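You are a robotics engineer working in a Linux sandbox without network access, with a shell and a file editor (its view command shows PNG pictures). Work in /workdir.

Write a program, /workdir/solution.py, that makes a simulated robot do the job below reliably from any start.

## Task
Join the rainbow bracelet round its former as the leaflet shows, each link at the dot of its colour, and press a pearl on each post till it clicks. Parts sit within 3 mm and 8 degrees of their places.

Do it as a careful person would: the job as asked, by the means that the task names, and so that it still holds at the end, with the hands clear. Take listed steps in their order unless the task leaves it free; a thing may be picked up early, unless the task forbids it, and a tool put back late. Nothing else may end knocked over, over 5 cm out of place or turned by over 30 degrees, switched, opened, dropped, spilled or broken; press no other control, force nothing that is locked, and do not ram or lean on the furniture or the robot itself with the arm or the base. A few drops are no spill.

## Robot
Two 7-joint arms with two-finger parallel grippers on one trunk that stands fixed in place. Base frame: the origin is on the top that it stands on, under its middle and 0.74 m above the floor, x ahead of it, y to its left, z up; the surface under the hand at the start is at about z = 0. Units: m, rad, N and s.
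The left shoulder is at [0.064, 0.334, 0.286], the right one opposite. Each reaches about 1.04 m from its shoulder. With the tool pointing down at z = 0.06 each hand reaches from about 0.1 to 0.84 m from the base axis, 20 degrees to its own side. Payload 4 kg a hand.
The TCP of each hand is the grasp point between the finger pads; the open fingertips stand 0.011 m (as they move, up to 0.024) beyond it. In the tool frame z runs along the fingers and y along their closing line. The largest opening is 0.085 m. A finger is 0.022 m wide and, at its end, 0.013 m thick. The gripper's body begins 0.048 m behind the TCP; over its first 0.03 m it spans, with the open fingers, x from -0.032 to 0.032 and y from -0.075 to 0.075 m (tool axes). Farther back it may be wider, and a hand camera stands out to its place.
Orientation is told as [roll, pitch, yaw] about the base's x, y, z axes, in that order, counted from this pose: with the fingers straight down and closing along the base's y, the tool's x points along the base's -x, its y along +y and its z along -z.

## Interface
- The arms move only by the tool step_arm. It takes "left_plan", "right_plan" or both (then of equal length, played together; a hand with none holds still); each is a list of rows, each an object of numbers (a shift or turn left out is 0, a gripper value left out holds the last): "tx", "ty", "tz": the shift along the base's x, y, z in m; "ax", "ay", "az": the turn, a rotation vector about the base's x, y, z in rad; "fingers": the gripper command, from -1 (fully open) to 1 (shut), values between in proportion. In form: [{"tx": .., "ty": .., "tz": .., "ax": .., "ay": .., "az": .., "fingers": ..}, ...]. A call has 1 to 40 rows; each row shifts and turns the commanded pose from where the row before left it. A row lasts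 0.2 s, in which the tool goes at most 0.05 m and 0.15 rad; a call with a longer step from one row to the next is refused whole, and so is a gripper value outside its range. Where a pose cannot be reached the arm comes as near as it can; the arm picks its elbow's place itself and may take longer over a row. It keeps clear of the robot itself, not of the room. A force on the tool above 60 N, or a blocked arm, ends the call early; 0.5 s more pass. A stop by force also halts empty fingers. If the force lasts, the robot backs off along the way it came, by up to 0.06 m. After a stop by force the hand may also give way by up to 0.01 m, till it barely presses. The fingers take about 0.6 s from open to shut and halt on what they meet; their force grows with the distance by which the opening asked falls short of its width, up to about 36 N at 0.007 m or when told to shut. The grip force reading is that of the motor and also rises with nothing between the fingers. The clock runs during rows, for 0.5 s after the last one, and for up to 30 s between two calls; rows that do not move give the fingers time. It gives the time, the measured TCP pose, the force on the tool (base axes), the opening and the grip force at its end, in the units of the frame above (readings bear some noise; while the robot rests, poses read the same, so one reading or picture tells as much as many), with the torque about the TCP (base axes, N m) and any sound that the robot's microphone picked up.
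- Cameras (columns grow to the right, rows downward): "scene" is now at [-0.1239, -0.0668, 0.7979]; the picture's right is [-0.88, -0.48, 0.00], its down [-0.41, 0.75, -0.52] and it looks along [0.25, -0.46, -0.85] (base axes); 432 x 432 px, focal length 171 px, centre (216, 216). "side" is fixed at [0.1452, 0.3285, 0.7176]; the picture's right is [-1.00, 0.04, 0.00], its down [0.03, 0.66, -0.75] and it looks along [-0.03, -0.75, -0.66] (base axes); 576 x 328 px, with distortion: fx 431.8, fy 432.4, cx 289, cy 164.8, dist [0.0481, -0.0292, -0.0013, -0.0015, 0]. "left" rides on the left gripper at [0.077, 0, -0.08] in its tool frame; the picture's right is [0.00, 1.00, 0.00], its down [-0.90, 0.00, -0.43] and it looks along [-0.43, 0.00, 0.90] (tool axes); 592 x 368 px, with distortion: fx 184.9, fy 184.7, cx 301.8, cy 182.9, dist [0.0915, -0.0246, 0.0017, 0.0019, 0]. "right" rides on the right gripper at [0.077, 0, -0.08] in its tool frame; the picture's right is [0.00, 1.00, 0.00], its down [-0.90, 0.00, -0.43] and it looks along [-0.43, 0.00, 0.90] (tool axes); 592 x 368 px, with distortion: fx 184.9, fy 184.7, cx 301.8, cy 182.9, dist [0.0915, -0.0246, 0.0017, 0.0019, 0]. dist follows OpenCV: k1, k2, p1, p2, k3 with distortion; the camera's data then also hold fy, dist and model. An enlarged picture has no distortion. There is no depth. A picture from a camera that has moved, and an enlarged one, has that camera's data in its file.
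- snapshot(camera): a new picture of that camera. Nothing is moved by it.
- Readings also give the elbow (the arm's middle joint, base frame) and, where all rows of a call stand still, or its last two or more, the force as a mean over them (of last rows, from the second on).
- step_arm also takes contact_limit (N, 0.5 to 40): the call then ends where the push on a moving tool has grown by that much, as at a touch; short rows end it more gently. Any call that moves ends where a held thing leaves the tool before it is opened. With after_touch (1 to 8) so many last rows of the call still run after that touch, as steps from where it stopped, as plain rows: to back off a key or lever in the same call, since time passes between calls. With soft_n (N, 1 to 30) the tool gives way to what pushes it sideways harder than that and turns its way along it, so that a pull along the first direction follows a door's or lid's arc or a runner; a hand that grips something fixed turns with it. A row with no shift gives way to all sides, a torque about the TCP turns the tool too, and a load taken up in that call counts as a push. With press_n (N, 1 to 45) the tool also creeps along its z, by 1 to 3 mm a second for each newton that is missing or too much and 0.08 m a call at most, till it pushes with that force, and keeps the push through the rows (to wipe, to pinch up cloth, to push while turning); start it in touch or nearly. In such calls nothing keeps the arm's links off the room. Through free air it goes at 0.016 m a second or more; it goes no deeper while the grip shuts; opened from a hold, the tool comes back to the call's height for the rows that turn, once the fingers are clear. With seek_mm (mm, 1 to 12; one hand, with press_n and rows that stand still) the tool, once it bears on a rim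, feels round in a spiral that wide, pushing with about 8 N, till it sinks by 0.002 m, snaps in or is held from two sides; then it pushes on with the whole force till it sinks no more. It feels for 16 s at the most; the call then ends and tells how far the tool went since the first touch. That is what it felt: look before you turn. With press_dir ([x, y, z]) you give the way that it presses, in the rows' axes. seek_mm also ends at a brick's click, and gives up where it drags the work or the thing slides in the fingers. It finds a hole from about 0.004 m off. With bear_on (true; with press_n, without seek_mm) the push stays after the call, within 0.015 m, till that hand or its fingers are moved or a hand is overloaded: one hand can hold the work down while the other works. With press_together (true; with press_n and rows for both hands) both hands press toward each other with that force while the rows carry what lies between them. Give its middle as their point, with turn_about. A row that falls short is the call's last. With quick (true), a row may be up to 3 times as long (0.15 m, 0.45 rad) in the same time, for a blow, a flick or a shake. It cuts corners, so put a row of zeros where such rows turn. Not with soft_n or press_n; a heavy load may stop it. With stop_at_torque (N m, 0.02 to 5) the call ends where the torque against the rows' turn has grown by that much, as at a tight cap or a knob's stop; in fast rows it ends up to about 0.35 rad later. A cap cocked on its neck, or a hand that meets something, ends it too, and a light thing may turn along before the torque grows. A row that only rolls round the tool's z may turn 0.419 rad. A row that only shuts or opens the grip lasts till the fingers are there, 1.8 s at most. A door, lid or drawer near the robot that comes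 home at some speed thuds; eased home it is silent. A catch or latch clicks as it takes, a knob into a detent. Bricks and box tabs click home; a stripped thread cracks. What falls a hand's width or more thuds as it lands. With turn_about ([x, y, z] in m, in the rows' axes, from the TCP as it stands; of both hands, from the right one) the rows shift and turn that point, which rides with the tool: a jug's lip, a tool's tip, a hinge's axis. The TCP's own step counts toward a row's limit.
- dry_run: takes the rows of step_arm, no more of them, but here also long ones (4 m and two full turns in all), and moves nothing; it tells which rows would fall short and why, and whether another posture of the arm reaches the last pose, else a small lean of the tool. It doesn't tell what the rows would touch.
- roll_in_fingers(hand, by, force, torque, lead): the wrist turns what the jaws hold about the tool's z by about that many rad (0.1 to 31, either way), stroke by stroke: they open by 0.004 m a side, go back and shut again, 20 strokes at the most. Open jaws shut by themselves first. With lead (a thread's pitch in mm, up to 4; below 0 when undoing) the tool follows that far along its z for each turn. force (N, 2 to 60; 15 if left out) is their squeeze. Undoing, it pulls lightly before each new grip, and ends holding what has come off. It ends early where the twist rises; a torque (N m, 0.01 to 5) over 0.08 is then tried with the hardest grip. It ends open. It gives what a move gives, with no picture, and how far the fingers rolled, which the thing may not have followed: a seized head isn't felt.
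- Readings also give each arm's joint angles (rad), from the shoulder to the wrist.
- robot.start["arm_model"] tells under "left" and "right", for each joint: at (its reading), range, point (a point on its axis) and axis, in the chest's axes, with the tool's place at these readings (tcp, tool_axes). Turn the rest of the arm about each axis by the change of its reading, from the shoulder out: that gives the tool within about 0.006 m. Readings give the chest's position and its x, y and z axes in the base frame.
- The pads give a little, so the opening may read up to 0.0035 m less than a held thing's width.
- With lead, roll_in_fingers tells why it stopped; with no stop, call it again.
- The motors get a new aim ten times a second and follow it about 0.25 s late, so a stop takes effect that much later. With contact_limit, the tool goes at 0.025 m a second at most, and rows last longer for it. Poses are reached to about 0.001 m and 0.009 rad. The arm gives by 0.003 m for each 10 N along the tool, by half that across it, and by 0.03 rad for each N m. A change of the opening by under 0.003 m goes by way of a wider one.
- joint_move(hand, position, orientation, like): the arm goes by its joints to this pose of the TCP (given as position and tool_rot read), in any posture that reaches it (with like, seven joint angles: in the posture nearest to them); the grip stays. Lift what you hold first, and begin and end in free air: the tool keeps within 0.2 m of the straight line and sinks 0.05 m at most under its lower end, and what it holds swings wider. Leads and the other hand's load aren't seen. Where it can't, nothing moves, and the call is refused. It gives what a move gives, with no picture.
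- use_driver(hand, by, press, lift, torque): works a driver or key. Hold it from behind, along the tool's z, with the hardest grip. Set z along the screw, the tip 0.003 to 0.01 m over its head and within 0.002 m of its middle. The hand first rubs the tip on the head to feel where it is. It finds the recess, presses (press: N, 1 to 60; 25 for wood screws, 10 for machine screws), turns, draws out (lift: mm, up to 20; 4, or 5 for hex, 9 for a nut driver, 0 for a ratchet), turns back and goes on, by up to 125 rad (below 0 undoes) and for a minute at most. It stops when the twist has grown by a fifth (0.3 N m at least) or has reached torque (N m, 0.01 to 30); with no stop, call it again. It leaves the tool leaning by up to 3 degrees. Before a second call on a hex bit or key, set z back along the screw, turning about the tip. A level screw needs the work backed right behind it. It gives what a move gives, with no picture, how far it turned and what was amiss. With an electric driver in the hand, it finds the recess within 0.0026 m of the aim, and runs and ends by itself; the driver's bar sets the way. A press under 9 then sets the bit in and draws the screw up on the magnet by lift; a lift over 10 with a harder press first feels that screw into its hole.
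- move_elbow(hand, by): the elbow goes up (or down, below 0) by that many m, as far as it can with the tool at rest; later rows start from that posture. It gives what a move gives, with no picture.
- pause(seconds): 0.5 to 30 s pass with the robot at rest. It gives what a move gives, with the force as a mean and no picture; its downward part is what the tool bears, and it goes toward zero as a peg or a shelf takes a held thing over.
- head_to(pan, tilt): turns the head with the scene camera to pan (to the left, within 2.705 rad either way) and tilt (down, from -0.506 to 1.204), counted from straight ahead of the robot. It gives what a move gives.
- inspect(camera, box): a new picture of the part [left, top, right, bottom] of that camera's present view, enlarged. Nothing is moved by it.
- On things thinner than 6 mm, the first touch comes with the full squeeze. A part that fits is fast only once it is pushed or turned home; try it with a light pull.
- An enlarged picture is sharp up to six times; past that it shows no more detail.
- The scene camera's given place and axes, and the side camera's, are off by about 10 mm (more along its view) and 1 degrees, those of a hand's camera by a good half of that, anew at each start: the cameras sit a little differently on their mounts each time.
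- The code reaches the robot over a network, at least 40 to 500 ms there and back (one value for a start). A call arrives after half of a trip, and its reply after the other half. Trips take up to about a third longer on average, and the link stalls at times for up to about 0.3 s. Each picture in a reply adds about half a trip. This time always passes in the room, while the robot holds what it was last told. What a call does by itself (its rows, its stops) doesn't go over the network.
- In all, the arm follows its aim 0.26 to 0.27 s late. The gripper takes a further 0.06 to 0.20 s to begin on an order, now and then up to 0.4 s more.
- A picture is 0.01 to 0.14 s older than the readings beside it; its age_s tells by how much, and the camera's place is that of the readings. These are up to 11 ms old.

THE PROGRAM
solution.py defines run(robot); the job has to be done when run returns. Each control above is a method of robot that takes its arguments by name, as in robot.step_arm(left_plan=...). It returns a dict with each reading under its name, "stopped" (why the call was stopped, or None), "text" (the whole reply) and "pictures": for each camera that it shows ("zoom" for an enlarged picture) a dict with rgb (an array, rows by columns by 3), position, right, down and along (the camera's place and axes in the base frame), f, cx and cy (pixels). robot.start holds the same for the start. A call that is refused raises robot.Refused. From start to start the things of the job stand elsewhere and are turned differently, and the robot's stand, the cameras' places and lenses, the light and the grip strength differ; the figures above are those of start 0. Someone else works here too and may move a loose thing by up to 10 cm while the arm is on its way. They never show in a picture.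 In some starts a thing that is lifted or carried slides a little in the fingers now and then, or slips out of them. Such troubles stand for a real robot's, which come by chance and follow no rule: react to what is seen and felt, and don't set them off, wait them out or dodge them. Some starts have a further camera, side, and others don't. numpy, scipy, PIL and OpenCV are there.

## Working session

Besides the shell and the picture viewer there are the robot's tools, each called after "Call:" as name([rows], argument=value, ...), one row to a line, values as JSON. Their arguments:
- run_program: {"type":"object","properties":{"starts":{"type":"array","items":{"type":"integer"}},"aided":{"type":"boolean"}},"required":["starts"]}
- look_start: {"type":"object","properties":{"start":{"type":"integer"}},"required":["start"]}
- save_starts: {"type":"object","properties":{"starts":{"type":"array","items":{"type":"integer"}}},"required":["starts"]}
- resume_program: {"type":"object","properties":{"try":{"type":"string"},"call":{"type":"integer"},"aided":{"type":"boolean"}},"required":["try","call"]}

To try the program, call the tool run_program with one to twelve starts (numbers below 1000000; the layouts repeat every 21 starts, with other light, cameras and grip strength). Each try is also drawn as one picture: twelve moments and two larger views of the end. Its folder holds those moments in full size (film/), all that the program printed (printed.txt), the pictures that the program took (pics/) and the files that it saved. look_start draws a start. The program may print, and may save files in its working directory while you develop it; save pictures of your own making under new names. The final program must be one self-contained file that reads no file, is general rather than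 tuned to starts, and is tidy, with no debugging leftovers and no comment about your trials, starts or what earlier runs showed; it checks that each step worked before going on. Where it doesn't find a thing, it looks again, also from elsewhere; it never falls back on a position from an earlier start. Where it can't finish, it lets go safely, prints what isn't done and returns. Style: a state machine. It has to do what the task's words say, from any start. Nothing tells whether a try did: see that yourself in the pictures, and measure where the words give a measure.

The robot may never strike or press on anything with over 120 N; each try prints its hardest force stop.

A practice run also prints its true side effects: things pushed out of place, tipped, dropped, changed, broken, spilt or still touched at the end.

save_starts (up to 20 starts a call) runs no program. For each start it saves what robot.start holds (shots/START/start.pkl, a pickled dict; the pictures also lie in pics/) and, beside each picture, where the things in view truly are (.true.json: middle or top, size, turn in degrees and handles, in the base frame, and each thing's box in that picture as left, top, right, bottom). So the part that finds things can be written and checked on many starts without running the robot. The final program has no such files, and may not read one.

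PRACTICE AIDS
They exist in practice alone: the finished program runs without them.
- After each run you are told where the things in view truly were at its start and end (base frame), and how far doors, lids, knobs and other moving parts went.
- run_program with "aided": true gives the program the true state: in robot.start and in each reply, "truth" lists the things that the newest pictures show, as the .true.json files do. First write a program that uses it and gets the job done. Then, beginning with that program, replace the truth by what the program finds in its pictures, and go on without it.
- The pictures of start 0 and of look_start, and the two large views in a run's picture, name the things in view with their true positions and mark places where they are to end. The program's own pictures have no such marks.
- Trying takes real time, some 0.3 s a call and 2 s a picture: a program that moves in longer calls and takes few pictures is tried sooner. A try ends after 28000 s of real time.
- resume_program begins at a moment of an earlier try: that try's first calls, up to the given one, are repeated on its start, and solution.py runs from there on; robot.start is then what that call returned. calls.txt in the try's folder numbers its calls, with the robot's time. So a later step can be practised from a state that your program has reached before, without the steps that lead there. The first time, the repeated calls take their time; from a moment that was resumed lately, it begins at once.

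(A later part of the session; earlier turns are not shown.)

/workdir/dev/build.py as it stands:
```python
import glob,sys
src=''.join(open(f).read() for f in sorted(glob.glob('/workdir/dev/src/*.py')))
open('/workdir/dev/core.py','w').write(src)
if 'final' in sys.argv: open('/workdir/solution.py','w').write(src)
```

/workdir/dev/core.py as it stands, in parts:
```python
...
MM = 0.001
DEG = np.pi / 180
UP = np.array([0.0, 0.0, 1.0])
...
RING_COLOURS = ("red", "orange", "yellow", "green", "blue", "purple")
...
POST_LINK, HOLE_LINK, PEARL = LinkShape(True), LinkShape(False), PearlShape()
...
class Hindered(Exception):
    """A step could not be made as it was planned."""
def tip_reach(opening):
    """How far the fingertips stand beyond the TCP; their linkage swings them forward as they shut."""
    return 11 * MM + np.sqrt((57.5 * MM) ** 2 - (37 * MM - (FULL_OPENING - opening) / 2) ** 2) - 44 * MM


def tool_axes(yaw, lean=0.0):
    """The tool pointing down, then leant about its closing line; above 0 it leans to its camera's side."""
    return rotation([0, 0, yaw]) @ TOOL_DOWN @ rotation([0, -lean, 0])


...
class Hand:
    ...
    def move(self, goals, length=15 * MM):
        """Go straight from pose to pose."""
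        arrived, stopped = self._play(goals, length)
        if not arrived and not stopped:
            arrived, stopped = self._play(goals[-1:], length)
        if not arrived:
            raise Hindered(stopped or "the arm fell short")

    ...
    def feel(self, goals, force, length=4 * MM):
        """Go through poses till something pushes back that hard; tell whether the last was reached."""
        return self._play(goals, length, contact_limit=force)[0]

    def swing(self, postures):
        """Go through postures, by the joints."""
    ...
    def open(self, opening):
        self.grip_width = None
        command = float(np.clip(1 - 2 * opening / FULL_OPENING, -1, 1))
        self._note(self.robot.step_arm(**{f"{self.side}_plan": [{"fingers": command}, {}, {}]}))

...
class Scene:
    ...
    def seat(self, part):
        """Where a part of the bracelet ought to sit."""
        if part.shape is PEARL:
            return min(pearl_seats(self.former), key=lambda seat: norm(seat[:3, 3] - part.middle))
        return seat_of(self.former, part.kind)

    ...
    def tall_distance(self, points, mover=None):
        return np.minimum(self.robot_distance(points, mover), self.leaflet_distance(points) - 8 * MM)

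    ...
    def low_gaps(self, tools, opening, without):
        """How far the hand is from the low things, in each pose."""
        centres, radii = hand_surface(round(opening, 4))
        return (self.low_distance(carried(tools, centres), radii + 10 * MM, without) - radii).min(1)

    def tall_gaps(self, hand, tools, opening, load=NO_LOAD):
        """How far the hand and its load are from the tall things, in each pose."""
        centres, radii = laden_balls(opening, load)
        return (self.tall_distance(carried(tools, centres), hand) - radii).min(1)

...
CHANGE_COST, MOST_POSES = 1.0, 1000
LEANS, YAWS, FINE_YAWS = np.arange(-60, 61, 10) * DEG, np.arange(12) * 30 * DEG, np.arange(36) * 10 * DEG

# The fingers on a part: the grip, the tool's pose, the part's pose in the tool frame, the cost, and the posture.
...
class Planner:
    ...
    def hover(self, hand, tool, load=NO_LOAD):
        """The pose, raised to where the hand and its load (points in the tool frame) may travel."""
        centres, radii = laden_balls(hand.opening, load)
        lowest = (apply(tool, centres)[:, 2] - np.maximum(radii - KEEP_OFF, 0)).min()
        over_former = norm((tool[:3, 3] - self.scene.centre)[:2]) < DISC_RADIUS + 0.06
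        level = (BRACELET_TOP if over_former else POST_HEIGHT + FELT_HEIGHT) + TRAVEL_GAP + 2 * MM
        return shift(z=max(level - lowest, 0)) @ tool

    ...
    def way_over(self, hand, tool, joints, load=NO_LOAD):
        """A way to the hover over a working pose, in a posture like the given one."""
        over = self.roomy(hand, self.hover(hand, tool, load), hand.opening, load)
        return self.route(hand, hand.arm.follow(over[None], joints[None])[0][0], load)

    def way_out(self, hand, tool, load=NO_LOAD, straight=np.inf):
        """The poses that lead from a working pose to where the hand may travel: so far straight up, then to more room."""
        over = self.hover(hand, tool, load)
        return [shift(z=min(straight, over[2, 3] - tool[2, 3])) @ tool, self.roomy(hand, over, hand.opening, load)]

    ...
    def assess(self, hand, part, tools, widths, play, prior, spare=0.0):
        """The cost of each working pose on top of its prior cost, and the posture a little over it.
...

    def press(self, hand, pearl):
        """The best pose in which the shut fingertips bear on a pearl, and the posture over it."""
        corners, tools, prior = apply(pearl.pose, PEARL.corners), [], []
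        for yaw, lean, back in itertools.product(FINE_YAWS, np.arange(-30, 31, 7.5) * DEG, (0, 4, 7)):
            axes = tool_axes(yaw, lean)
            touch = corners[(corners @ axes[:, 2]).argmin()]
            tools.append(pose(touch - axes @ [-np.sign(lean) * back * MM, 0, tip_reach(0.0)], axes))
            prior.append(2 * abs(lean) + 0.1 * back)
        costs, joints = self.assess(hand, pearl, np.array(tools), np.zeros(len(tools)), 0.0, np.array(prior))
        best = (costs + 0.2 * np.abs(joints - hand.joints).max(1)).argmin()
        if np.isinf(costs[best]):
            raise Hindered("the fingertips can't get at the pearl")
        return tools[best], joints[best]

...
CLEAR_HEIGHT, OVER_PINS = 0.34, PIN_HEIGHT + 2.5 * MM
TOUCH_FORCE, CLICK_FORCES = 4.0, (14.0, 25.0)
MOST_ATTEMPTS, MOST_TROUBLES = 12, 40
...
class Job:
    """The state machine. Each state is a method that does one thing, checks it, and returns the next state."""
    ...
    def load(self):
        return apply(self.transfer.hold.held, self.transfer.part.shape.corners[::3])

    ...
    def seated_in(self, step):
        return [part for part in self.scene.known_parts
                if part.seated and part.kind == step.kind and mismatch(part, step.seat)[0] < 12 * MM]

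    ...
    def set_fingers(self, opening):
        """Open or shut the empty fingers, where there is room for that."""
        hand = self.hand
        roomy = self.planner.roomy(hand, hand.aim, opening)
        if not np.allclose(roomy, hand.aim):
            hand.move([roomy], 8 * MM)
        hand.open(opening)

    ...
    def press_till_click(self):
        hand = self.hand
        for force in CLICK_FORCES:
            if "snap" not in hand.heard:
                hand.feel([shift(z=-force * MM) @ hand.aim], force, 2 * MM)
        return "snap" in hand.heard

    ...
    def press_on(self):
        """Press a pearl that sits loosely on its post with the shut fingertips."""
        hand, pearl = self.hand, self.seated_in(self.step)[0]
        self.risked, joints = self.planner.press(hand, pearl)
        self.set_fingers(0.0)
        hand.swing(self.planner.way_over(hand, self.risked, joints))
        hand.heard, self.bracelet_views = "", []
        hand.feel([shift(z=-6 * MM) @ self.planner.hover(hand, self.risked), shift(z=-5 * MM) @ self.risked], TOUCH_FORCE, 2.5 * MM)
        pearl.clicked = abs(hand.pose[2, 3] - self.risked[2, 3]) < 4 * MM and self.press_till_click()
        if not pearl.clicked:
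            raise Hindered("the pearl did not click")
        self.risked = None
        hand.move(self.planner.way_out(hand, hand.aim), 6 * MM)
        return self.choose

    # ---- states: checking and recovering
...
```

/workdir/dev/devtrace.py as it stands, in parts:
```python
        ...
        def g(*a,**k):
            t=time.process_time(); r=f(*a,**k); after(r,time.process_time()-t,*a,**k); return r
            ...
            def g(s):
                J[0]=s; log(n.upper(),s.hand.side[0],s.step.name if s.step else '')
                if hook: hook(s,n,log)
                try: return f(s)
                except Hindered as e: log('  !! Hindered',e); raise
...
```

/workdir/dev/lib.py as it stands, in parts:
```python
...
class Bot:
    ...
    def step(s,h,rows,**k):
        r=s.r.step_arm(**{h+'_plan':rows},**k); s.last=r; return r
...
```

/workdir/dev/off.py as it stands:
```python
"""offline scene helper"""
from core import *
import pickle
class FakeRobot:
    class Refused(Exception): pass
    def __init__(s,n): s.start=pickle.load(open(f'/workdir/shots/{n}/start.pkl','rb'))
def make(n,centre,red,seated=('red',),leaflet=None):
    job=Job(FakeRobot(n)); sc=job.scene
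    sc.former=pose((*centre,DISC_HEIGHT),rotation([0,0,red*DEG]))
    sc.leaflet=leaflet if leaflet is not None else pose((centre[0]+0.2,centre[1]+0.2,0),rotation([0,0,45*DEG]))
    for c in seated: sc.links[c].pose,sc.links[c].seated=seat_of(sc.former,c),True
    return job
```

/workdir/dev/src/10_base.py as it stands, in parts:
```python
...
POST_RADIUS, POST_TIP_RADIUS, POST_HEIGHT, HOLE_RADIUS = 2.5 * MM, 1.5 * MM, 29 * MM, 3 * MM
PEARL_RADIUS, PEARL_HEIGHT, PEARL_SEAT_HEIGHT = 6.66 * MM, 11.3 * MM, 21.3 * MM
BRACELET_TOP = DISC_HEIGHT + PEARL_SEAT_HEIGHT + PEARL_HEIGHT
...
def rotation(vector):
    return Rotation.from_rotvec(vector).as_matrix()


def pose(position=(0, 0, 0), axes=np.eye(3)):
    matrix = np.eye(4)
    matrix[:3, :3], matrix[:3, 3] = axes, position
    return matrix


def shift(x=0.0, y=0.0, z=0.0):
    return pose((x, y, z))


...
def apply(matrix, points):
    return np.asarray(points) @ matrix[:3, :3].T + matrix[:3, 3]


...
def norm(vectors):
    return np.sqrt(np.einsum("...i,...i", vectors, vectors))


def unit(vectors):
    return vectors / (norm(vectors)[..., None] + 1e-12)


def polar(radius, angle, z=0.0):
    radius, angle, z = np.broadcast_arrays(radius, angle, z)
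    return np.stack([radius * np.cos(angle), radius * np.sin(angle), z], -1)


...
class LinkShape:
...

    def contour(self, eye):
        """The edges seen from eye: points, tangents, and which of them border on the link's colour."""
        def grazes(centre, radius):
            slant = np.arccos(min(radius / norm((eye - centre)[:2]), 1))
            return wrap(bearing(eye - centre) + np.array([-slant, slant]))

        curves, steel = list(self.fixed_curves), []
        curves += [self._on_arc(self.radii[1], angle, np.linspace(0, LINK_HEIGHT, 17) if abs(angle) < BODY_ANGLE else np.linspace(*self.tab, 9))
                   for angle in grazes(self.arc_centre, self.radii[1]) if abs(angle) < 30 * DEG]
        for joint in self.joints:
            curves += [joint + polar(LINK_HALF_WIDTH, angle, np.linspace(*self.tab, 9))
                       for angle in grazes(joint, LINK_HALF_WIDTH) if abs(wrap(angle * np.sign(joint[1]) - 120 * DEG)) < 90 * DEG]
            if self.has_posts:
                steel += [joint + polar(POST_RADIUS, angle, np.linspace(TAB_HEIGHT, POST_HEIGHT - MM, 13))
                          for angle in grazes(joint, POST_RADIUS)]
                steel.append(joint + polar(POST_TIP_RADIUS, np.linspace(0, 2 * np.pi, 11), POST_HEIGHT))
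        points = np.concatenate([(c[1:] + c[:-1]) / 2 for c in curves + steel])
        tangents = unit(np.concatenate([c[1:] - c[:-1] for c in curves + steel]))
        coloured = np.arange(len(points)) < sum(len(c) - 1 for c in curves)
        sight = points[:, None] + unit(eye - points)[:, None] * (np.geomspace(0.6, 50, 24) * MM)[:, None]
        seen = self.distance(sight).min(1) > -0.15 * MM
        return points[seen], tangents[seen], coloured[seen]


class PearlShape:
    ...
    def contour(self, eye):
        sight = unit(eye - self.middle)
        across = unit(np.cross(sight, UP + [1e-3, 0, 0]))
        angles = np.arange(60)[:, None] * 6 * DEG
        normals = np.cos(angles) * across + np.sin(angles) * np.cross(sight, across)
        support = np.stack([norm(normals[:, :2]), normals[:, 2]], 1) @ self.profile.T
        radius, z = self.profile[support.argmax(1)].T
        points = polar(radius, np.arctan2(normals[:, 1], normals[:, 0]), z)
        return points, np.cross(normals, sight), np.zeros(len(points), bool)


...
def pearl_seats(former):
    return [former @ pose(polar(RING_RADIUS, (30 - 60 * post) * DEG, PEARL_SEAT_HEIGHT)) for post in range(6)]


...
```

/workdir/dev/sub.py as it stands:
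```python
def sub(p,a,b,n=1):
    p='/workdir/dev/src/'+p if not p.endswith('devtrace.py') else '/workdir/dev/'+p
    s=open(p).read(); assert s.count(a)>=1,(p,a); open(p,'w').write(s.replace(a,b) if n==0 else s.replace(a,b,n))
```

```bash
cd /workdir/dev && python3 - <<'E'
import pickle,numpy as np
for s,(a,b) in {33:(780,912),41:(545,640),54:(500,600)}.items():
    D=pickle.load(open(f'/workdir/runs/026_start{s}/data.pkl','rb'))
    for i,v in enumerate(D['views']):
        if a<v['time']<b:
            print(s,i,v['time'],[(t['name'][:2],t['centre'],t['tilt'],t['foot_top_z']) for t in v['truth'] if np.hypot(t['centre'][0]-.122,t['centre'][1]+.34)<.014])
E
cat ex3.py | head -40
```

```text
33 98 788.9 [('br', [0.123, -0.331, 0.027], 0, [0.012, 0.041]), ('pe', [0.13, -0.348, 0.07], 13, [0.063, 0.077])]
33 99 788.9 [('br', [0.123, -0.331, 0.027], 0, [0.012, 0.041]), ('pe', [0.13, -0.348, 0.07], 13, [0.063, 0.077])]
33 100 799.1 [('br', [0.123, -0.331, 0.027], 0, [0.012, 0.041]), ('pe', [0.121, -0.348, 0.041], 0, [0.035, 0.046])]
33 101 823.0 [('br', [0.123, -0.331, 0.027], 0, [0.012, 0.041]), ('pe', [0.12, -0.349, 0.041], 0, [0.035, 0.046])]
33 102 834.5 [('br', [0.123, -0.331, 0.027], 0, [0.012, 0.041]), ('pe', [0.12, -0.349, 0.041], 0, [0.035, 0.046])]
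33 103 865.4 [('br', [0.123, -0.331, 0.027], 0, [0.012, 0.041]), ('pe', [0.121, -0.349, 0.041], 0, [0.035, 0.046])]
33 104 877.1 [('br', [0.123, -0.331, 0.027], 0, [0.012, 0.041]), ('pe', [0.121, -0.349, 0.041], 0, [0.035, 0.046])]
33 105 910.8 [('br', [0.123, -0.331, 0.027], 0, [0.012, 0.041]), ('pe', [0.121, -0.349, 0.039], 0, [0.034, 0.045])]
33 106 910.8 [('br', [0.123, -0.331, 0.027], 0, [0.012, 0.041]), ('pe', [0.121, -0.349, 0.039], 0, [0.034, 0.045])]
33 107 910.8 [('br', [0.123, -0.331, 0.027], 0, [0.012, 0.041]), ('pe', [0.121, -0.349, 0.039], 0, [0.034, 0.045])]
33 108 910.8 [('br', [0.123, -0.331, 0.027], 0, [0.012, 0.041]), ('pe', [0.121, -0.349, 0.039], 0, [0.034, 0.045])]
33 109 910.8 [('br', [0.123, -0.331, 0.027], 0, [0.012, 0.041]), ('pe', [0.121, -0.349, 0.039], 0, [0.034, 0.045])]
33 110 910.8 [('br', [0.123, -0.331, 0.027], 0, [0.012, 0.041]), ('pe', [0.121, -0.349, 0.039], 0, [0.034, 0.045])]
41 50 553.6 [('br', [0.124, -0.331, 0.027], 0, [0.012, 0.041]), ('pe', [0.13, -0.349, 0.071], 14, [0.064, 0.079])]
41 51 553.6 [('br', [0.124, -0.331, 0.027], 0, [0.012, 0.041]), ('pe', [0.13, -0.349, 0.071], 14, [0.064, 0.079])]
41 52 563.1 [('br', [0.124, -0.331, 0.027], 0, [0.012, 0.041]), ('pe', [0.121, -0.349, 0.041], 0, [0.035, 0.046])]
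41 53 585.6 [('br', [0.123, -0.331, 0.027], 0, [0.012, 0.041]), ('pe', [0.121, -0.349, 0.041], 0, [0.035, 0.046])]
41 54 597.3 [('br', [0.123, -0.331, 0.027], 0, [0.012, 0.041]), ('pe', [0.121, -0.349, 0.041], 0, [0.035, 0.046])]
41 55 630.9 [('br', [0.123, -0.331, 0.027], 0, [0.012, 0.041]), ('pe', [0.121, -0.349, 0.039], 0, [0.034, 0.045])]
41 56 630.9 [('br', [0.123, -0.331, 0.027], 0, [0.012, 0.041]), ('pe', [0.121, -0.349, 0.039], 0, [0.034, 0.045])]
41 57 630.9 [('br', [0.123, -0.331, 0.027], 0, [0.012, 0.041]), ('pe', [0.121, -0.349, 0.039], 0, [0.034, 0.045])]
41 58 630.9 [('br', [0.123, -0.331, 0.027], 0, [0.012, 0.041]), ('pe', [0.121, -0.349, 0.039], 0, [0.034, 0.045])]
41 59 630.9 [('br', [0.123, -0.331, 0.027], 0, [0.012, 0.041]), ('pe', [0.121, -0.349, 0.039], 0, [0.034, 0.045])]
41 60 630.9 [('br', [0.123, -0.331, 0.027], 0, [0.012, 0.041]), ('pe', [0.121, -0.349, 0.039], 0, [0.034, 0.045])]
54 47 507.9 [('br', [0.124, -0.33, 0.027], 0, [0.012, 0.041]), ('pe', [0.13, -0.349, 0.071], 13, [0.063, 0.078])]
54 48 507.9 [('br', [0.124, -0.33, 0.027], 0, [0.012, 0.041]), ('pe', [0.13, -0.349, 0.071], 13, [0.063, 0.078])]
54 49 517.7 [('br', [0.124, -0.33, 0.027], 0, [0.012, 0.041]), ('pe', [0.121, -0.349, 0.041], 0, [0.035, 0.046])]
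54 50 540.3 [('br', [0.123, -0.331, 0.027], 0, [0.012, 0.041]), ('pe', [0.12, -0.349, 0.041], 0, [0.035, 0.046])]
54 51 552.1 [('br', [0.123, -0.331, 0.027], 0, [0.012, 0.041]), ('pe', [0.12, -0.349, 0.041], 0, [0.035, 0.046])]
54 52 561.1 [('br', [0.123, -0.331, 0.027], 0, [0.012, 0.041]), ('pe', [0.12, -0.349, 0.041], 0, [0.035, 0.046])]
54 53 572.5 [('br', [0.123, -0.331, 0.027], 0, [0.012, 0.041]), ('pe', [0.12, -0.349, 0.041], 0, [0.035, 0.046])]
54 54 581.1 [('br', [0.123, -0.331, 0.027], 0, [0.012, 0.041]), ('pe', [0.12, -0.349, 0.041], 0, [0.035, 0.046])]
54 55 592.9 [('br', [0.123, -0.331, 0.027], 0, [0.012, 0.041]), ('pe', [0.12, -0.349, 0.041], 0, [0.035, 0.046])]
"""practice experiment: drop every loose part once, then photograph the fallen parts"""
import sys; sys.path.insert(0,'/workdir/dev')
import core, devtrace
from core import *
def run(robot):
    rng=np.random.default_rng(int(robot.start['pictures']['scene']['rgb'].sum())); todo=[]; S=dict(searched=False)
    def choose(s):
        sc,h=s.scene,s.hand
        if not S['searched']:
            S['searched']=True; s.step=s.steps()[1]; s.set_fingers(FULL_OPENING); s.lookout.search(h,s.loose_parts())
            todo.extend([p for p in sc.pearls+list(sc.links.values()) if not p.seated and p.pose is not None])
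        while todo:
            p=todo.pop(0); g=s.planner.grasps(h,p)
            if not g: continue
            hold=min(g,key=lambda x:x.cost+rng.uniform(0,.6)); s.transfer=Transfer(h,p,hold,None,hold.joints,0); return s.approach
        return s.check_all
    def carry(s):
        h,p=s.hand,s.transfer.part; h.rise(0.012)
        for k in range(30):
            d=unit((s.scene.centre-h.pose[:3,3])*[1,1,0]); d=rotation(UP*rng.normal()*(.4+.1*k))@d*0.016; n=rng.integers(2,5)
            if s.scene.tall_gaps(h,np.array([shift(*d*m)@h.aim for m in range(1,n+4)]),0.06).min()>0.01: break
        else: d=np.zeros(3)
        row=dict(tx=d[0],ty=d[1]); f=float(1-2*(h.opening+0.008)/FULL_OPENING)
        h.grip_width=None; h._note(s.robot.step_arm(**{h.side+'_plan':[row]*int(n)+[dict(row,fingers=f)]+[row]*2+[{}]})); h.aim=h.pose
        p.pose=None; return s.choose
    def search(s): return s.choose
    def recover(s):
        s.hand.grip_width=None; s.hand.rest(); s.hand.aim=s.hand.pose; s.hand.move(s.planner.way_out(s.hand),6*MM); return s.choose
    def check_all(s):
        h,sc=s.hand,s.scene; s.set_fingers(FULL_OPENING); T={}
        for _ in s.lookout.views_round(h,sc.centre,(0.4,0.4,0.4),0.15):
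            h.look()
            for t in h.readings['truth']:
                if t['name'] in('pearl cap','bracelet link') and all(norm(np.array(t['centre'])-k)>.004 for k in T): T[tuple(t['centre'])]=t
        for c,t in T.items():
            print(t['name'],c,t['yaw'],t.get('tilt')); c=np.array(c)
            h.look(c,0.09)
        for c,t in T.items():
            c=np.array(c)
            if not t.get('tilt') or c[2]<-.01: continue
```

```bash
cd /workdir/dev && grep -h leaflet ../runs/026_start{33,41,54,62}/log.txt && cat > t27.py <<'E'
from off import *
for n,lf in ((12,(0.32,-0.145,50)),(20,None)):
    import glob,json
    L=[l for l in open(f'/workdir/runs/026_start{33 if n==12 else 41}/log.txt') if 'leaflet' in l][-1]; f=[float(x) for x in L.split('(')[1].split(')')[0].replace('|','').split()]
    job=make(n,(0.1552,-0.340),45,RING_COLOURS,pose(np.array(f[:3])*MM,rotation(UP*f[5]*DEG))); sc=job.scene
    p=sc.pearls[0]; p.pose=shift(z=1.5*MM)@pearl_seats(sc.former)[4]; corners=apply(p.pose,np.concatenate([polar(r,np.arange(72)*5*DEG,z) for r,z in PEARL.profile]))
    for hand in job.hands:
        for lean in (15,20,22.5,25,27.5,30,35,40,45,50):
            out=[]
            for back in (7,8.5):
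                T=[]
                for yaw in np.arange(72)*5*DEG:
                  for sg in (-1,1):
                    axes=tool_axes(yaw,sg*lean*DEG); touch=corners[(corners@axes[:,2]).argmin()]
                    T.append(pose(touch-axes@[-sg*back*MM,0,tip_reach(0.0)],axes))
                T=np.array(T); c,q=job.planner.assess(hand,p,T,np.zeros(len(T)),0.0,np.zeros(len(T))); k=c.argmin()
                out.append('-' if np.isinf(c[k]) else f"cost {c[k]:.2f} sg {k%2} yaw {k//2*5} gap {sc.tall_gaps(hand,T[[k]],0)[0]*1e3:.1f} deep {sc.tall_gaps(hand,T[[k]]@shift(z=7*MM),0)[0]*1e3:.1f} low {sc.low_gaps(T[[k]],0,p)[0]*1e3:.1f}")
            print(n,hand.side,lean,out)
E
python3 t27.py
```

```text
  17.9 c12   leaflet (338.0 -147.5 0.0 | 0.0 0.0 50.0) 1.8s
  56.9 c29   leaflet (339.6 -153.6 0.0 | 0.0 0.0 52.6) 2.2s
  17.4 c12   leaflet (378.3 -203.3 0.0 | 0.0 0.0 37.6) 1.5s
  52.6 c28   leaflet (375.8 -206.9 0.0 | 0.0 0.0 35.9) 2.2s
  17.3 c12   leaflet (337.0 -164.8 0.0 | 0.0 0.0 53.8) 1.7s
  56.9 c30   leaflet (329.3 -150.1 0.0 | 0.0 0.0 49.3) 2.3s
  14.9 c10   leaflet (376.1 -221.1 0.0 | 0.0 0.0 36.0) 1.8s
  59.7 c28   leaflet (376.6 -209.7 0.0 | 0.0 0.0 37.7) 2.5s
12 left 15 ['-', '-']
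12 left 20 ['-', '-']
12 left 22.5 ['cost 1.68 sg 1 yaw 175 gap 1.9 deep -0.5 low 5.8', 'cost 1.35 sg 1 yaw 175 gap 3.3 deep 0.9 low 5.8']
12 left 25 ['cost 1.80 sg 1 yaw 180 gap 1.5 deep -1.2 low 5.8', 'cost 1.40 sg 1 yaw 180 gap 2.8 deep 0.2 low 5.8']
12 left 27.5 ['cost 1.74 sg 1 yaw 180 gap 1.7 deep -1.2 low 5.6', 'cost 1.37 sg 1 yaw 180 gap 3.0 deep 0.2 low 5.6']
12 left 30 ['cost 1.71 sg 1 yaw 180 gap 1.9 deep -1.3 low 5.0', 'cost 1.37 sg 1 yaw 180 gap 3.2 deep 0.1 low 5.0']
12 left 35 ['cost 1.52 sg 1 yaw 185 gap 2.5 deep -1.1 low 5.2', 'cost 1.25 sg 1 yaw 185 gap 3.7 deep 0.2 low 5.2']
12 left 40 ['cost 1.51 sg 1 yaw 185 gap 2.9 deep -1.2 low 4.1', 'cost 1.28 sg 1 yaw 185 gap 4.0 deep 0.0 low 4.1']
12 left 45 ['cost 1.61 sg 1 yaw 190 gap 2.4 deep -2.0 low 4.4', 'cost 1.36 sg 1 yaw 190 gap 3.5 deep -0.9 low 4.5']
12 left 50 ['cost 1.63 sg 0 yaw 10 gap 2.7 deep -2.1 low 3.4', 'cost 1.41 sg 0 yaw 10 gap 3.6 deep -1.1 low 3.6']
12 right 15 ['-', '-']
12 right 20 ['-', '-']
12 right 22.5 ['-', '-']
12 right 25 ['-', '-']
12 right 27.5 ['-', '-']
12 right 30 ['-', '-']
12 right 35 ['cost 2.50 sg 1 yaw 165 gap 5.0 deep 1.3 low 1.9', 'cost 2.30 sg 1 yaw 180 gap 4.4 deep 0.9 low 3.8']
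12 right 40 ['cost 2.38 sg 1 yaw 180 gap 3.6 deep -0.6 low 2.8', 'cost 2.16 sg 1 yaw 185 gap 4.0 deep 0.0 low 4.1']
12 right 45 ['cost 2.24 sg 1 yaw 180 gap 3.9 deep -0.7 low 2.1', 'cost 2.02 sg 1 yaw 185 gap 4.2 deep -0.2 low 3.1']
12 right 50 ['cost 2.14 sg 1 yaw 190 gap 2.7 deep -2.1 low 3.4', 'cost 1.91 sg 1 yaw 190 gap 3.6 deep -1.1 low 3.6']
20 left 15 ['-', '-']
20 left 20 ['-', '-']
20 left 22.5 ['cost 1.61 sg 1 yaw 175 gap 2.1 deep -0.3 low 5.8', 'cost 1.29 sg 1 yaw 175 gap 3.5 deep 1.1 low 5.8']
20 left 25 ['cost 1.74 sg 1 yaw 180 gap 1.7 deep -1.0 low 5.8', 'cost 1.36 sg 1 yaw 180 gap 3.0 deep 0.4 low 5.8']
20 left 27.5 ['cost 1.68 sg 1 yaw 180 gap 1.9 deep -1.0 low 5.6', 'cost 1.33 sg 1 yaw 180 gap 3.2 deep 0.3 low 5.6']
20 left 30 ['cost 1.65 sg 1 yaw 180 gap 2.1 deep -1.1 low 5.0', 'cost 1.33 sg 1 yaw 180 gap 3.4 deep 0.2 low 5.0']
20 left 35 ['cost 1.48 sg 1 yaw 185 gap 2.7 deep -0.9 low 5.2', 'cost 1.22 sg 1 yaw 185 gap 3.9 deep 0.4 low 5.2']
20 left 40 ['cost 1.46 sg 1 yaw 185 gap 3.0 deep -1.0 low 4.1', 'cost 1.24 sg 0 yaw 5 gap 4.2 deep 0.2 low 4.1']
20 left 45 ['cost 1.56 sg 1 yaw 190 gap 2.6 deep -1.8 low 4.4', 'cost 1.32 sg 1 yaw 190 gap 3.6 deep -0.7 low 4.5']
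20 left 50 ['cost 1.58 sg 0 yaw 10 gap 2.9 deep -1.9 low 3.4', 'cost 1.37 sg 0 yaw 10 gap 3.8 deep -0.9 low 3.6']
20 right 15 ['-', '-']
20 right 20 ['-', '-']
20 right 22.5 ['-', '-']
20 right 25 ['-', '-']
20 right 27.5 ['-', '-']
20 right 30 ['-', '-']
20 right 35 ['cost 2.47 sg 1 yaw 165 gap 5.1 deep 1.4 low 1.9', 'cost 2.27 sg 1 yaw 180 gap 4.6 deep 1.0 low 3.8']
20 right 40 ['cost 2.34 sg 1 yaw 180 gap 3.7 deep -0.4 low 2.8', 'cost 2.13 sg 1 yaw 185 gap 4.2 deep 0.2 low 4.1']
20 right 45 ['cost 2.20 sg 1 yaw 185 gap 3.4 deep -1.1 low 3.0', 'cost 1.99 sg 1 yaw 185 gap 4.4 deep -0.0 low 3.1']
20 right 50 ['cost 2.09 sg 1 yaw 190 gap 2.9 deep -1.9 low 3.4', 'cost 1.87 sg 1 yaw 190 gap 3.8 deep -0.9 low 3.6']
```

```bash
cd /workdir/dev && python3 - <<'E'
from sub import sub
sub('50_planner.py','''    def press(self, hand, pearl):
        """The best pose in which the shut fingertips bear on a pearl, and the posture over it."""
        corners, tools, prior = apply(pearl.pose, PEARL.corners), [], []
        for yaw, lean, back in itertools.product(FINE_YAWS, np.arange(-30, 31, 7.5) * DEG, (0, 4, 7)):
            axes = tool_axes(yaw, lean)
            touch = corners[(corners @ axes[:, 2]).argmin()]
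            tools.append(pose(touch - axes @ [-np.sign(lean) * back * MM, 0, tip_reach(0.0)], axes))
            prior.append(2 * abs(lean) + 0.1 * back)
''','''    def press(self, hand, pearl):
        """The best pose in which the shut fingertips bear on a pearl, and the posture over it."""
        tools, prior = [], []
        for yaw, lean, back in itertools.product(FINE_YAWS, PRESS_LEANS, PRESS_BACKS):
            axes = tool_axes(yaw, lean)
            touch = pearl.pose[:3, 3] + PEARL.farthest(-axes[None, :, 2])[0]
            tools.append(pose(touch - axes @ [-np.sign(lean) * back, 0, tip_reach(0.0)], axes))
            prior.append(2 * abs(lean) + 100 * back)
''')
sub('50_planner.py','''np.arange(12) * 30 * DEG, np.arange(36) * 10 * DEG
''','''np.arange(12) * 30 * DEG, np.arange(72) * 5 * DEG
PRESS_LEANS, PRESS_BACKS = np.arange(-37.5, 38, 7.5) * DEG, np.array([0, 4, 7, 8.5]) * MM
''')
sub('10_base.py','''    def contour(self, eye):
        sight = unit(eye - self.middle)''','''    def farthest(self, directions):
        """The point that stands out most in each direction."""
        support = np.stack([norm(directions[:, :2]), directions[:, 2]], 1) @ self.profile.T
        radius, z = self.profile[support.argmax(1)].T
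        return polar(radius, np.arctan2(directions[:, 1], directions[:, 0]), z)

    def contour(self, eye):
        sight = unit(eye - self.middle)''')
sub('10_base.py','''        support = np.stack([norm(normals[:, :2]), normals[:, 2]], 1) @ self.profile.T
        radius, z = self.profile[support.argmax(1)].T
        points = polar(radius, np.arctan2(normals[:, 1], normals[:, 0]), z)
        return points, np.cross(normals, sight), np.zeros(len(points), bool)''','''        return self.farthest(normals), np.cross(normals, sight), np.zeros(len(normals), bool)''')
sub('60_job.py','''        """Press a pearl that sits loosely on its post with the shut fingertips."""
        hand, pearl = self.hand, self.seated_in(self.step)[0]
        self.risked, joints = self.planner.press(hand, pearl)
        self.set_fingers(0.0)
        hand.swing(self.planner.way_over(hand, self.risked, joints))
        hand.heard, self.bracelet_views = "", []
        hand.feel([shift(z=-6 * MM) @ self.planner.hover(hand, self.risked), shift(z=-5 * MM) @ self.risked], TOUCH_FORCE, 2.5 * MM)
        pearl.clicked = abs(hand.pose[2, 3] - self.risked[2, 3]) < 4 * MM and self.press_till_click()
        if not pearl.clicked:
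            raise Hindered("the pearl did not click")
        self.risked = None
        hand.move(self.planner.way_out(hand, hand.aim), 6 * MM)
        return self.choose
''','''        """Press a pearl that sits loosely on its post with the shut fingertips; a push along the tool doesn't jam it."""
        hand, pearl = self.hand, self.seated_in(self.step)[0]
        pearl.pose = shift(z=CLICK_TRAVEL) @ self.step.seat
        tool, joints = self.planner.press(hand, pearl)
        self.set_fingers(0.0)
        hand.swing(self.planner.way_over(hand, tool, joints))
        hand.heard, self.bracelet_views, before = "", [], tool @ shift(z=-3 * MM)
        if hand.feel([shift(z=-6 * MM) @ self.planner.hover(hand, before), before], TOUCH_FORCE):
            hand.feel([tool @ shift(z=9 * MM)], PRESS_FORCE, 1.5 * MM)
        pearl.clicked = "snap" in hand.heard
        hand.move([before] + self.planner.way_out(hand, before), 6 * MM)
        return self.choose if pearl.clicked else self.inspect_closely
''')
sub('60_job.py','TOUCH_FORCE, CLICK_FORCES = 4.0, (14.0, 25.0)','TOUCH_FORCE, PRESS_FORCE, CLICK_FORCES = 4.0, 18.0, (14.0, 25.0)')
sub('10_base.py','PEARL_RADIUS, PEARL_HEIGHT, PEARL_SEAT_HEIGHT = 6.66 * MM, 11.3 * MM, 21.3 * MM','PEARL_RADIUS, PEARL_HEIGHT, PEARL_SEAT_HEIGHT, CLICK_TRAVEL = 6.66 * MM, 11.3 * MM, 21.3 * MM, 1.5 * MM')
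E
python3 build.py && cat > ex4.py <<'E'
"""practice experiment: drop every pearl on its post and press it with leaning fingertips"""
import sys; sys.path.insert(0,'/workdir/dev')
import core, devtrace
from core import *
def run(robot):
    seats=Job.seats
    def drop_seats(s):
        G=seats(s)
        return [g._replace(drop=4*MM) for g in G] if s.step.kind=='pearl' else G
    Job.seats=drop_seats
    def hook(s,n,log):
        if n=='press_on':
            near=s.scene.tall_distance(s.step.seat[:3,3])<0.016
            core.PRESS_LEANS,core.PRESS_BACKS=(np.arange(-37.5,38,7.5)*DEG,np.array([0,4,7,8.5])*MM) if near else (np.array([-22.5,22.5])*DEG,[8.5*MM])
    devtrace.run(robot,hook)
E
printf 'import sys; sys.path.insert(0,"/workdir/dev")\nfrom ex4 import run\n' > ../solution.py
```

```text
(no output)
```

Call:
run_program(starts=[62,54,41,33,24,29], aided=true)

```text
start 62: the program ran to its end; ended at 460 s after 194 calls; force stops 0; side effects: none; picture: runs/028_start62/film.png
truly, at the start (base frame, m): bracelet link middle [0.206, -0.489, 0.011], turned 32.0 degrees; bracelet link middle [0.132, -0.195, 0.015], turned 55.0 degrees; bracelet link middle [-0.005, -0.222, 0.011], turned -115.0 degrees; bracelet link middle [0.304, -0.385, 0.015], turned 95.0 degrees; bracelet link middle [0.424, -0.474, 0.011], turned 45.0 degrees; pearl cap middle [0.204, -0.162, 0.011], turned -43.0 degrees; pearl cap middle [0.24, -0.196, 0.011], turned -43.0 degrees; pearl cap middle [0.277, -0.231, 0.011], turned -43.0 degrees; pearl cap middle [0.313, -0.265, 0.011], turned -43.0 degrees; pearl cap middle [0.349, -0.299, 0.011], turned -43.0 degrees; pearl cap middle [0.386, -0.334, 0.011], turned -43.0 degrees; rainbow bracelet leaflet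 middle [0.45, -0.151, 0.133], turned -53.0 degrees
truly, at the end (base frame, m): bracelet link middle [0.206, -0.489, 0.011], turned 32.0 degrees; bracelet link middle [0.132, -0.195, 0.015], turned 55.0 degrees; bracelet link middle [-0.005, -0.222, 0.011], turned -115.0 degrees; bracelet link middle [0.335, -0.438, 0.015], turned 120.0 degrees; bracelet link middle [0.424, -0.474, 0.011], turned 45.0 degrees; pearl cap middle [0.204, -0.162, 0.011], turned -43.0 degrees; pearl cap middle [0.24, -0.196, 0.011], turned -43.0 degrees; pearl cap middle [0.277, -0.231, 0.011], turned -43.0 degrees; pearl cap middle [0.313, -0.265, 0.011], turned -43.0 degrees; pearl cap middle [0.349, -0.299, 0.011], turned -43.0 degrees; pearl cap middle [0.386, -0.334, 0.011], turned -43.0 degrees; starter link middle [0.179, -0.316, 0.027], turned 45.0 degrees; felt pearl pad middle [0.295, -0.248, 0.003], turned -43.0 degrees; rainbow bracelet leaflet middle [0.45, -0.151, 0.133], turned -53.0 degrees
Not done: blue link, yellow link, orange link, green link, purple link, pearl 5, pearl 6, pearl 4, pearl 1, pearl 2, pearl 3

start 54: the program ran to its end; ended at 1967 s after 871 calls; force stops 0; side effects: none; picture: runs/028_start54/film.png
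truly, at the start (base frame, m): bracelet link middle [0.223, -0.488, 0.011], turned 50.0 degrees; bracelet link middle [0.116, -0.151, 0.015], turned 72.0 degrees; bracelet link middle [0.11, -0.214, 0.011], turned -135.0 degrees; bracelet link middle [0.101, -0.43, 0.015], turned 83.0 degrees; bracelet link middle [0.327, -0.564, 0.011], turned 64.0 degrees; pearl cap middle [0.246, -0.218, 0.011], turned -58.0 degrees; pearl cap middle [0.272, -0.26, 0.011], turned -58.0 degrees; pearl cap middle [0.299, -0.303, 0.011], turned -58.0 degrees; pearl cap middle [0.326, -0.345, 0.011], turned -58.0 degrees; pearl cap middle [0.352, -0.387, 0.011], turned -58.0 degrees; pearl cap middle [0.379, -0.43, 0.011], turned -58.0 degrees; rainbow bracelet leaflet middle [0.392, -0.08, 0.133], turned -40.0 degrees; felt pearl pad middle [0.312, -0.324, 0.003], turned -58.0 degrees
truly, at the end (base frame, m): bracelet link middle [0.188, -0.348, 0.023], turned -16.0 degrees; bracelet link middle [0.164, -0.372, 0.027], turned -75.0 degrees; bracelet link middle [0.132, -0.363, 0.023], turned -135.0 degrees; bracelet link middle [0.123, -0.331, 0.027], turned 165.0 degrees; bracelet link middle [0.147, -0.307, 0.023], turned 104.0 degrees; pearl cap middle [0.165, -0.305, 0.039], turned -53.0 degrees; pearl cap middle [0.146, -0.374, 0.041], turned -16.0 degrees; pearl cap middle [0.12, -0.348, 0.041], turned -46.0 degrees; pearl cap middle [0.19, -0.33, 0.039], turned -72.0 degrees; pearl cap middle [0.181, -0.365, 0.039], turned -62.0 degrees; pearl cap middle [0.13, -0.314, 0.039], turned -160.0 degrees; starter link middle [0.179, -0.316, 0.027], turned 45.0 degrees; felt pearl pad middle [0.312, -0.324, 0.003], turned -58.0 degrees; rainbow bracelet leaflet middle [0.392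, -0.08, 0.133], turned -40.0 degrees
Not done: pearl 5, pearl 4, pearl 1

start 41: the program ran to its end; ended at 458 s after 202 calls; force stops 0; side effects: none; picture: runs/028_start41/film.png
truly, at the start (base frame, m): bracelet link middle [0.206, -0.489, 0.011], turned 32.0 degrees; bracelet link middle [0.132, -0.195, 0.015], turned 56.0 degrees; bracelet link middle [-0.005, -0.222, 0.011], turned -115.0 degrees; bracelet link middle [0.304, -0.384, 0.015], turned 95.0 degrees; bracelet link middle [0.424, -0.474, 0.011], turned 45.0 degrees; pearl cap middle [0.204, -0.162, 0.011], turned -43.0 degrees; pearl cap middle [0.241, -0.196, 0.011], turned -43.0 degrees; pearl cap middle [0.277, -0.23, 0.011], turned -43.0 degrees; pearl cap middle [0.313, -0.265, 0.011], turned -43.0 degrees; pearl cap middle [0.35, -0.299, 0.011], turned -43.0 degrees; pearl cap middle [0.386, -0.333, 0.011], turned -43.0 degrees; rainbow bracelet leaflet middle [0.451, -0.151, 0.133], turned -53.0 degrees; felt pearl pad middle [0.295, -0.248, 0.003], turned -43.0 degrees
truly, at the end (base frame, m): bracelet link middle [0.206, -0.489, 0.011], turned 32.0 degrees; bracelet link middle [0.132, -0.195, 0.015], turned 56.0 degrees; bracelet link middle [-0.005, -0.222, 0.011], turned -115.0 degrees; bracelet link middle [0.334, -0.438, 0.015], turned 120.0 degrees; bracelet link middle [0.424, -0.474, 0.011], turned 45.0 degrees; pearl cap middle [0.204, -0.162, 0.011], turned -43.0 degrees; pearl cap middle [0.241, -0.196, 0.011], turned -43.0 degrees; pearl cap middle [0.277, -0.23, 0.011], turned -43.0 degrees; pearl cap middle [0.313, -0.265, 0.011], turned -43.0 degrees; pearl cap middle [0.35, -0.299, 0.011], turned -43.0 degrees; pearl cap middle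 [0.386, -0.333, 0.011], turned -43.0 degrees; starter link middle [0.179, -0.316, 0.027], turned 45.0 degrees; felt pearl pad middle [0.295, -0.248, 0.003], turned -43.0 degrees; rainbow bracelet leaflet middle [0.451, -0.151, 0.133], turned -53.0 degrees
Not done: blue link, yellow link, orange link, green link, purple link, pearl 5, pearl 6, pearl 4, pearl 1, pearl 2, pearl 3

start 33: the program ran to its end; ended at 1456 s after 637 calls; force stops 0; side effects: none; picture: runs/028_start33/film.png
truly, at the start (base frame, m): bracelet link middle [0.222, -0.489, 0.011], turned 50.0 degrees; bracelet link middle [0.116, -0.152, 0.015], turned 72.0 degrees; bracelet link middle [0.11, -0.214, 0.011], turned -135.0 degrees; bracelet link middle [0.101, -0.43, 0.015], turned 83.0 degrees; bracelet link middle [0.327, -0.564, 0.011], turned 64.0 degrees; pearl cap middle [0.246, -0.218, 0.011], turned -58.0 degrees; pearl cap middle [0.272, -0.26, 0.011], turned -58.0 degrees; pearl cap middle [0.299, -0.303, 0.011], turned -58.0 degrees; pearl cap middle [0.325, -0.345, 0.011], turned -58.0 degrees; pearl cap middle [0.352, -0.387, 0.011], turned -58.0 degrees; pearl cap middle [0.379, -0.43, 0.011], turned -58.0 degrees; rainbow bracelet leaflet middle [0.392, -0.081, 0.133], turned -40.0 degrees; felt pearl pad middle [0.312, -0.324, 0.003], turned -58.0 degrees; sealed paste pot middle [0.813, -0.389, 0.042], turned -45.0 degrees; masking tape roll middle [0.757, -0.304, 0.012], turned -45.0 degrees; starter link middle [0.179, -0.316, 0.027], turned 45.0 degrees
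truly, at the end (base frame, m): bracelet link middle [0.188, -0.348, 0.023], turned -14.0 degrees; bracelet link middle [0.164, -0.372, 0.027], turned -76.0 degrees; bracelet link middle [0.131, -0.363, 0.023], turned -135.0 degrees; bracelet link middle [0.123, -0.331, 0.027], turned 165.0 degrees; bracelet link middle [0.146, -0.307, 0.023], turned 104.0 degrees; pearl cap middle [0.164, -0.305, 0.039], turned -42.0 degrees; pearl cap middle [0.146, -0.374, 0.039], turned -27.0 degrees; pearl cap middle [0.12, -0.349, 0.041], turned -69.0 degrees; pearl cap middle [0.19, -0.33, 0.039], turned -78.0 degrees; pearl cap middle [0.13, -0.314, 0.039], turned -158.0 degrees; pearl cap middle [0.407, -0.465, 0.006], turned 159.0 degrees; starter link middle [0.179, -0.316, 0.027], turned 45.0 degrees; felt pearl pad middle [0.312, -0.324, 0.003], turned -58.0 degrees; rainbow bracelet leaflet middle [0.392, -0.081, 0.133], turned -40.0 degrees
carry: the part has slipped from its grip
recover: stopped in row 1 (left hand): the held thing left the tool; the commanded pose is now the measured one
Not done: pearl 3

start 24: the program ran to its end; ended at 2228 s after 943 calls; force stops 0; side effects: none; picture: runs/028_start24/film.png
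truly, at the start (base frame, m): bracelet link middle [0.211, -0.408, 0.011], turned 15.0 degrees; bracelet link middle [0.119, -0.146, 0.015], turned 66.0 degrees; bracelet link middle [0.043, -0.14, 0.011], turned -118.0 degrees; bracelet link middle [0.306, -0.4, 0.015], turned 73.0 degrees; bracelet link middle [0.251, -0.506, 0.011], turned 85.0 degrees; pearl cap middle [0.14, -0.048, 0.011], turned -49.0 degrees; pearl cap middle [0.173, -0.085, 0.011], turned -49.0 degrees; pearl cap middle [0.206, -0.123, 0.011], turned -49.0 degrees; pearl cap middle [0.239, -0.161, 0.011], turned -49.0 degrees; pearl cap middle [0.272, -0.198, 0.011], turned -49.0 degrees; pearl cap middle [0.305, -0.236, 0.011], turned -49.0 degrees; rainbow bracelet leaflet middle [0.428, -0.116, 0.133], turned -42.0 degrees; felt pearl pad middle [0.222, -0.142, 0.003], turned -49.0 degrees
truly, at the end (base frame, m): bracelet link middle [0.188, -0.277, 0.023], turned -15.0 degrees; bracelet link middle [0.164, -0.301, 0.027], turned -75.0 degrees; bracelet link middle [0.132, -0.293, 0.023], turned -135.0 degrees; bracelet link middle [0.123, -0.26, 0.027], turned 166.0 degrees; bracelet link middle [0.147, -0.236, 0.023], turned 105.0 degrees; pearl cap middle [0.181, -0.294, 0.039], turned -1.0 degrees; pearl cap middle [0.13, -0.243, 0.039], turned 118.0 degrees; pearl cap middle [0.146, -0.304, 0.041], turned 48.0 degrees; pearl cap middle [0.121, -0.278, 0.039], turned 60.0 degrees; pearl cap middle [0.163, -0.268, 0.024], turned 177.0 degrees; pearl cap middle [0.214, -0.191, 0.006], turned 55.0 degrees; starter link middle [0.179, -0.245, 0.027], turned 45.0 degrees; felt pearl pad middle [0.229, -0.147, 0.003], turned -49.0 degrees; rainbow bracelet leaflet middle [0.428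, -0.116, 0.133], turned -42.0 degrees
pick: the part has slipped from its grip
carry: the part has slipped from its grip
pick: the fingers did not close on the pearl part as planned
Not done: pearl 4, pearl 1, pearl 2

start 29: the program ran to its end; ended at 531 s after 295 calls; force stops 0; side effects: none; picture: runs/028_start29/film.png
truly, at the start (base frame, m): bracelet link middle [0.457, 0.209, 0.011], turned 178.0 degrees; bracelet link middle [0.315, -0.125, 0.015], turned -179.0 degrees; bracelet link middle [0.401, -0.165, 0.011], turned 24.0 degrees; bracelet link middle [0.406, 0.191, 0.015], turned -137.0 degrees; bracelet link middle [0.423, 0.285, 0.011], turned -145.0 degrees; pearl cap middle [0.317, -0.039, 0.011], turned 91.0 degrees; pearl cap middle [0.316, 0.011, 0.011], turned 91.0 degrees; pearl cap middle [0.315, 0.061, 0.011], turned 91.0 degrees; pearl cap middle [0.314, 0.111, 0.011], turned 91.0 degrees; pearl cap middle [0.313, 0.161, 0.011], turned 91.0 degrees; pearl cap middle [0.312, 0.211, 0.011], turned 91.0 degrees; starter link middle [0.396, 0.05, 0.027], turned -180.0 degrees; felt pearl pad middle [0.315, 0.086, 0.003], turned 91.0 degrees; rainbow bracelet leaflet middle [0.169, -0.023, 0.133], turned 89.0 degrees
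truly, at the end (base frame, m): bracelet link middle [0.413, 0.079, 0.023], turned 120.0 degrees; bracelet link middle [0.447, 0.079, 0.027], turned 60.0 degrees; bracelet link middle [0.463, 0.05, 0.023], turned -1.0 degrees; bracelet link middle [0.446, 0.021, 0.027], turned -60.0 degrees; bracelet link middle [0.413, 0.021, 0.023], turned -120.0 degrees; pearl cap middle [0.43, 0.014, 0.039], turned 98.0 degrees; pearl cap middle [0.398, 0.032, 0.039], turned 91.0 degrees; pearl cap middle [0.398, 0.068, 0.039], turned 65.0 degrees; pearl cap middle [0.43, 0.086, 0.039], turned 95.0 degrees; pearl cap middle [0.461, 0.068, 0.039], turned 98.0 degrees; pearl cap middle [0.461, 0.032, 0.039], turned 65.0 degrees; starter link middle [0.396, 0.05, 0.027], turned 180.0 degrees; rainbow bracelet leaflet middle [0.169, -0.023, 0.133], turned 89.0 degrees; felt pearl pad middle [0.315, 0.087, 0.003], turned 91.0 degrees; sealed paste pot middle [0.0, 0.55, 0.042], turned 90.0 degrees; masking tape roll middle [-0.02, 0.45, 0.012], turned 90.0 degrees
The bracelet is finished.
```

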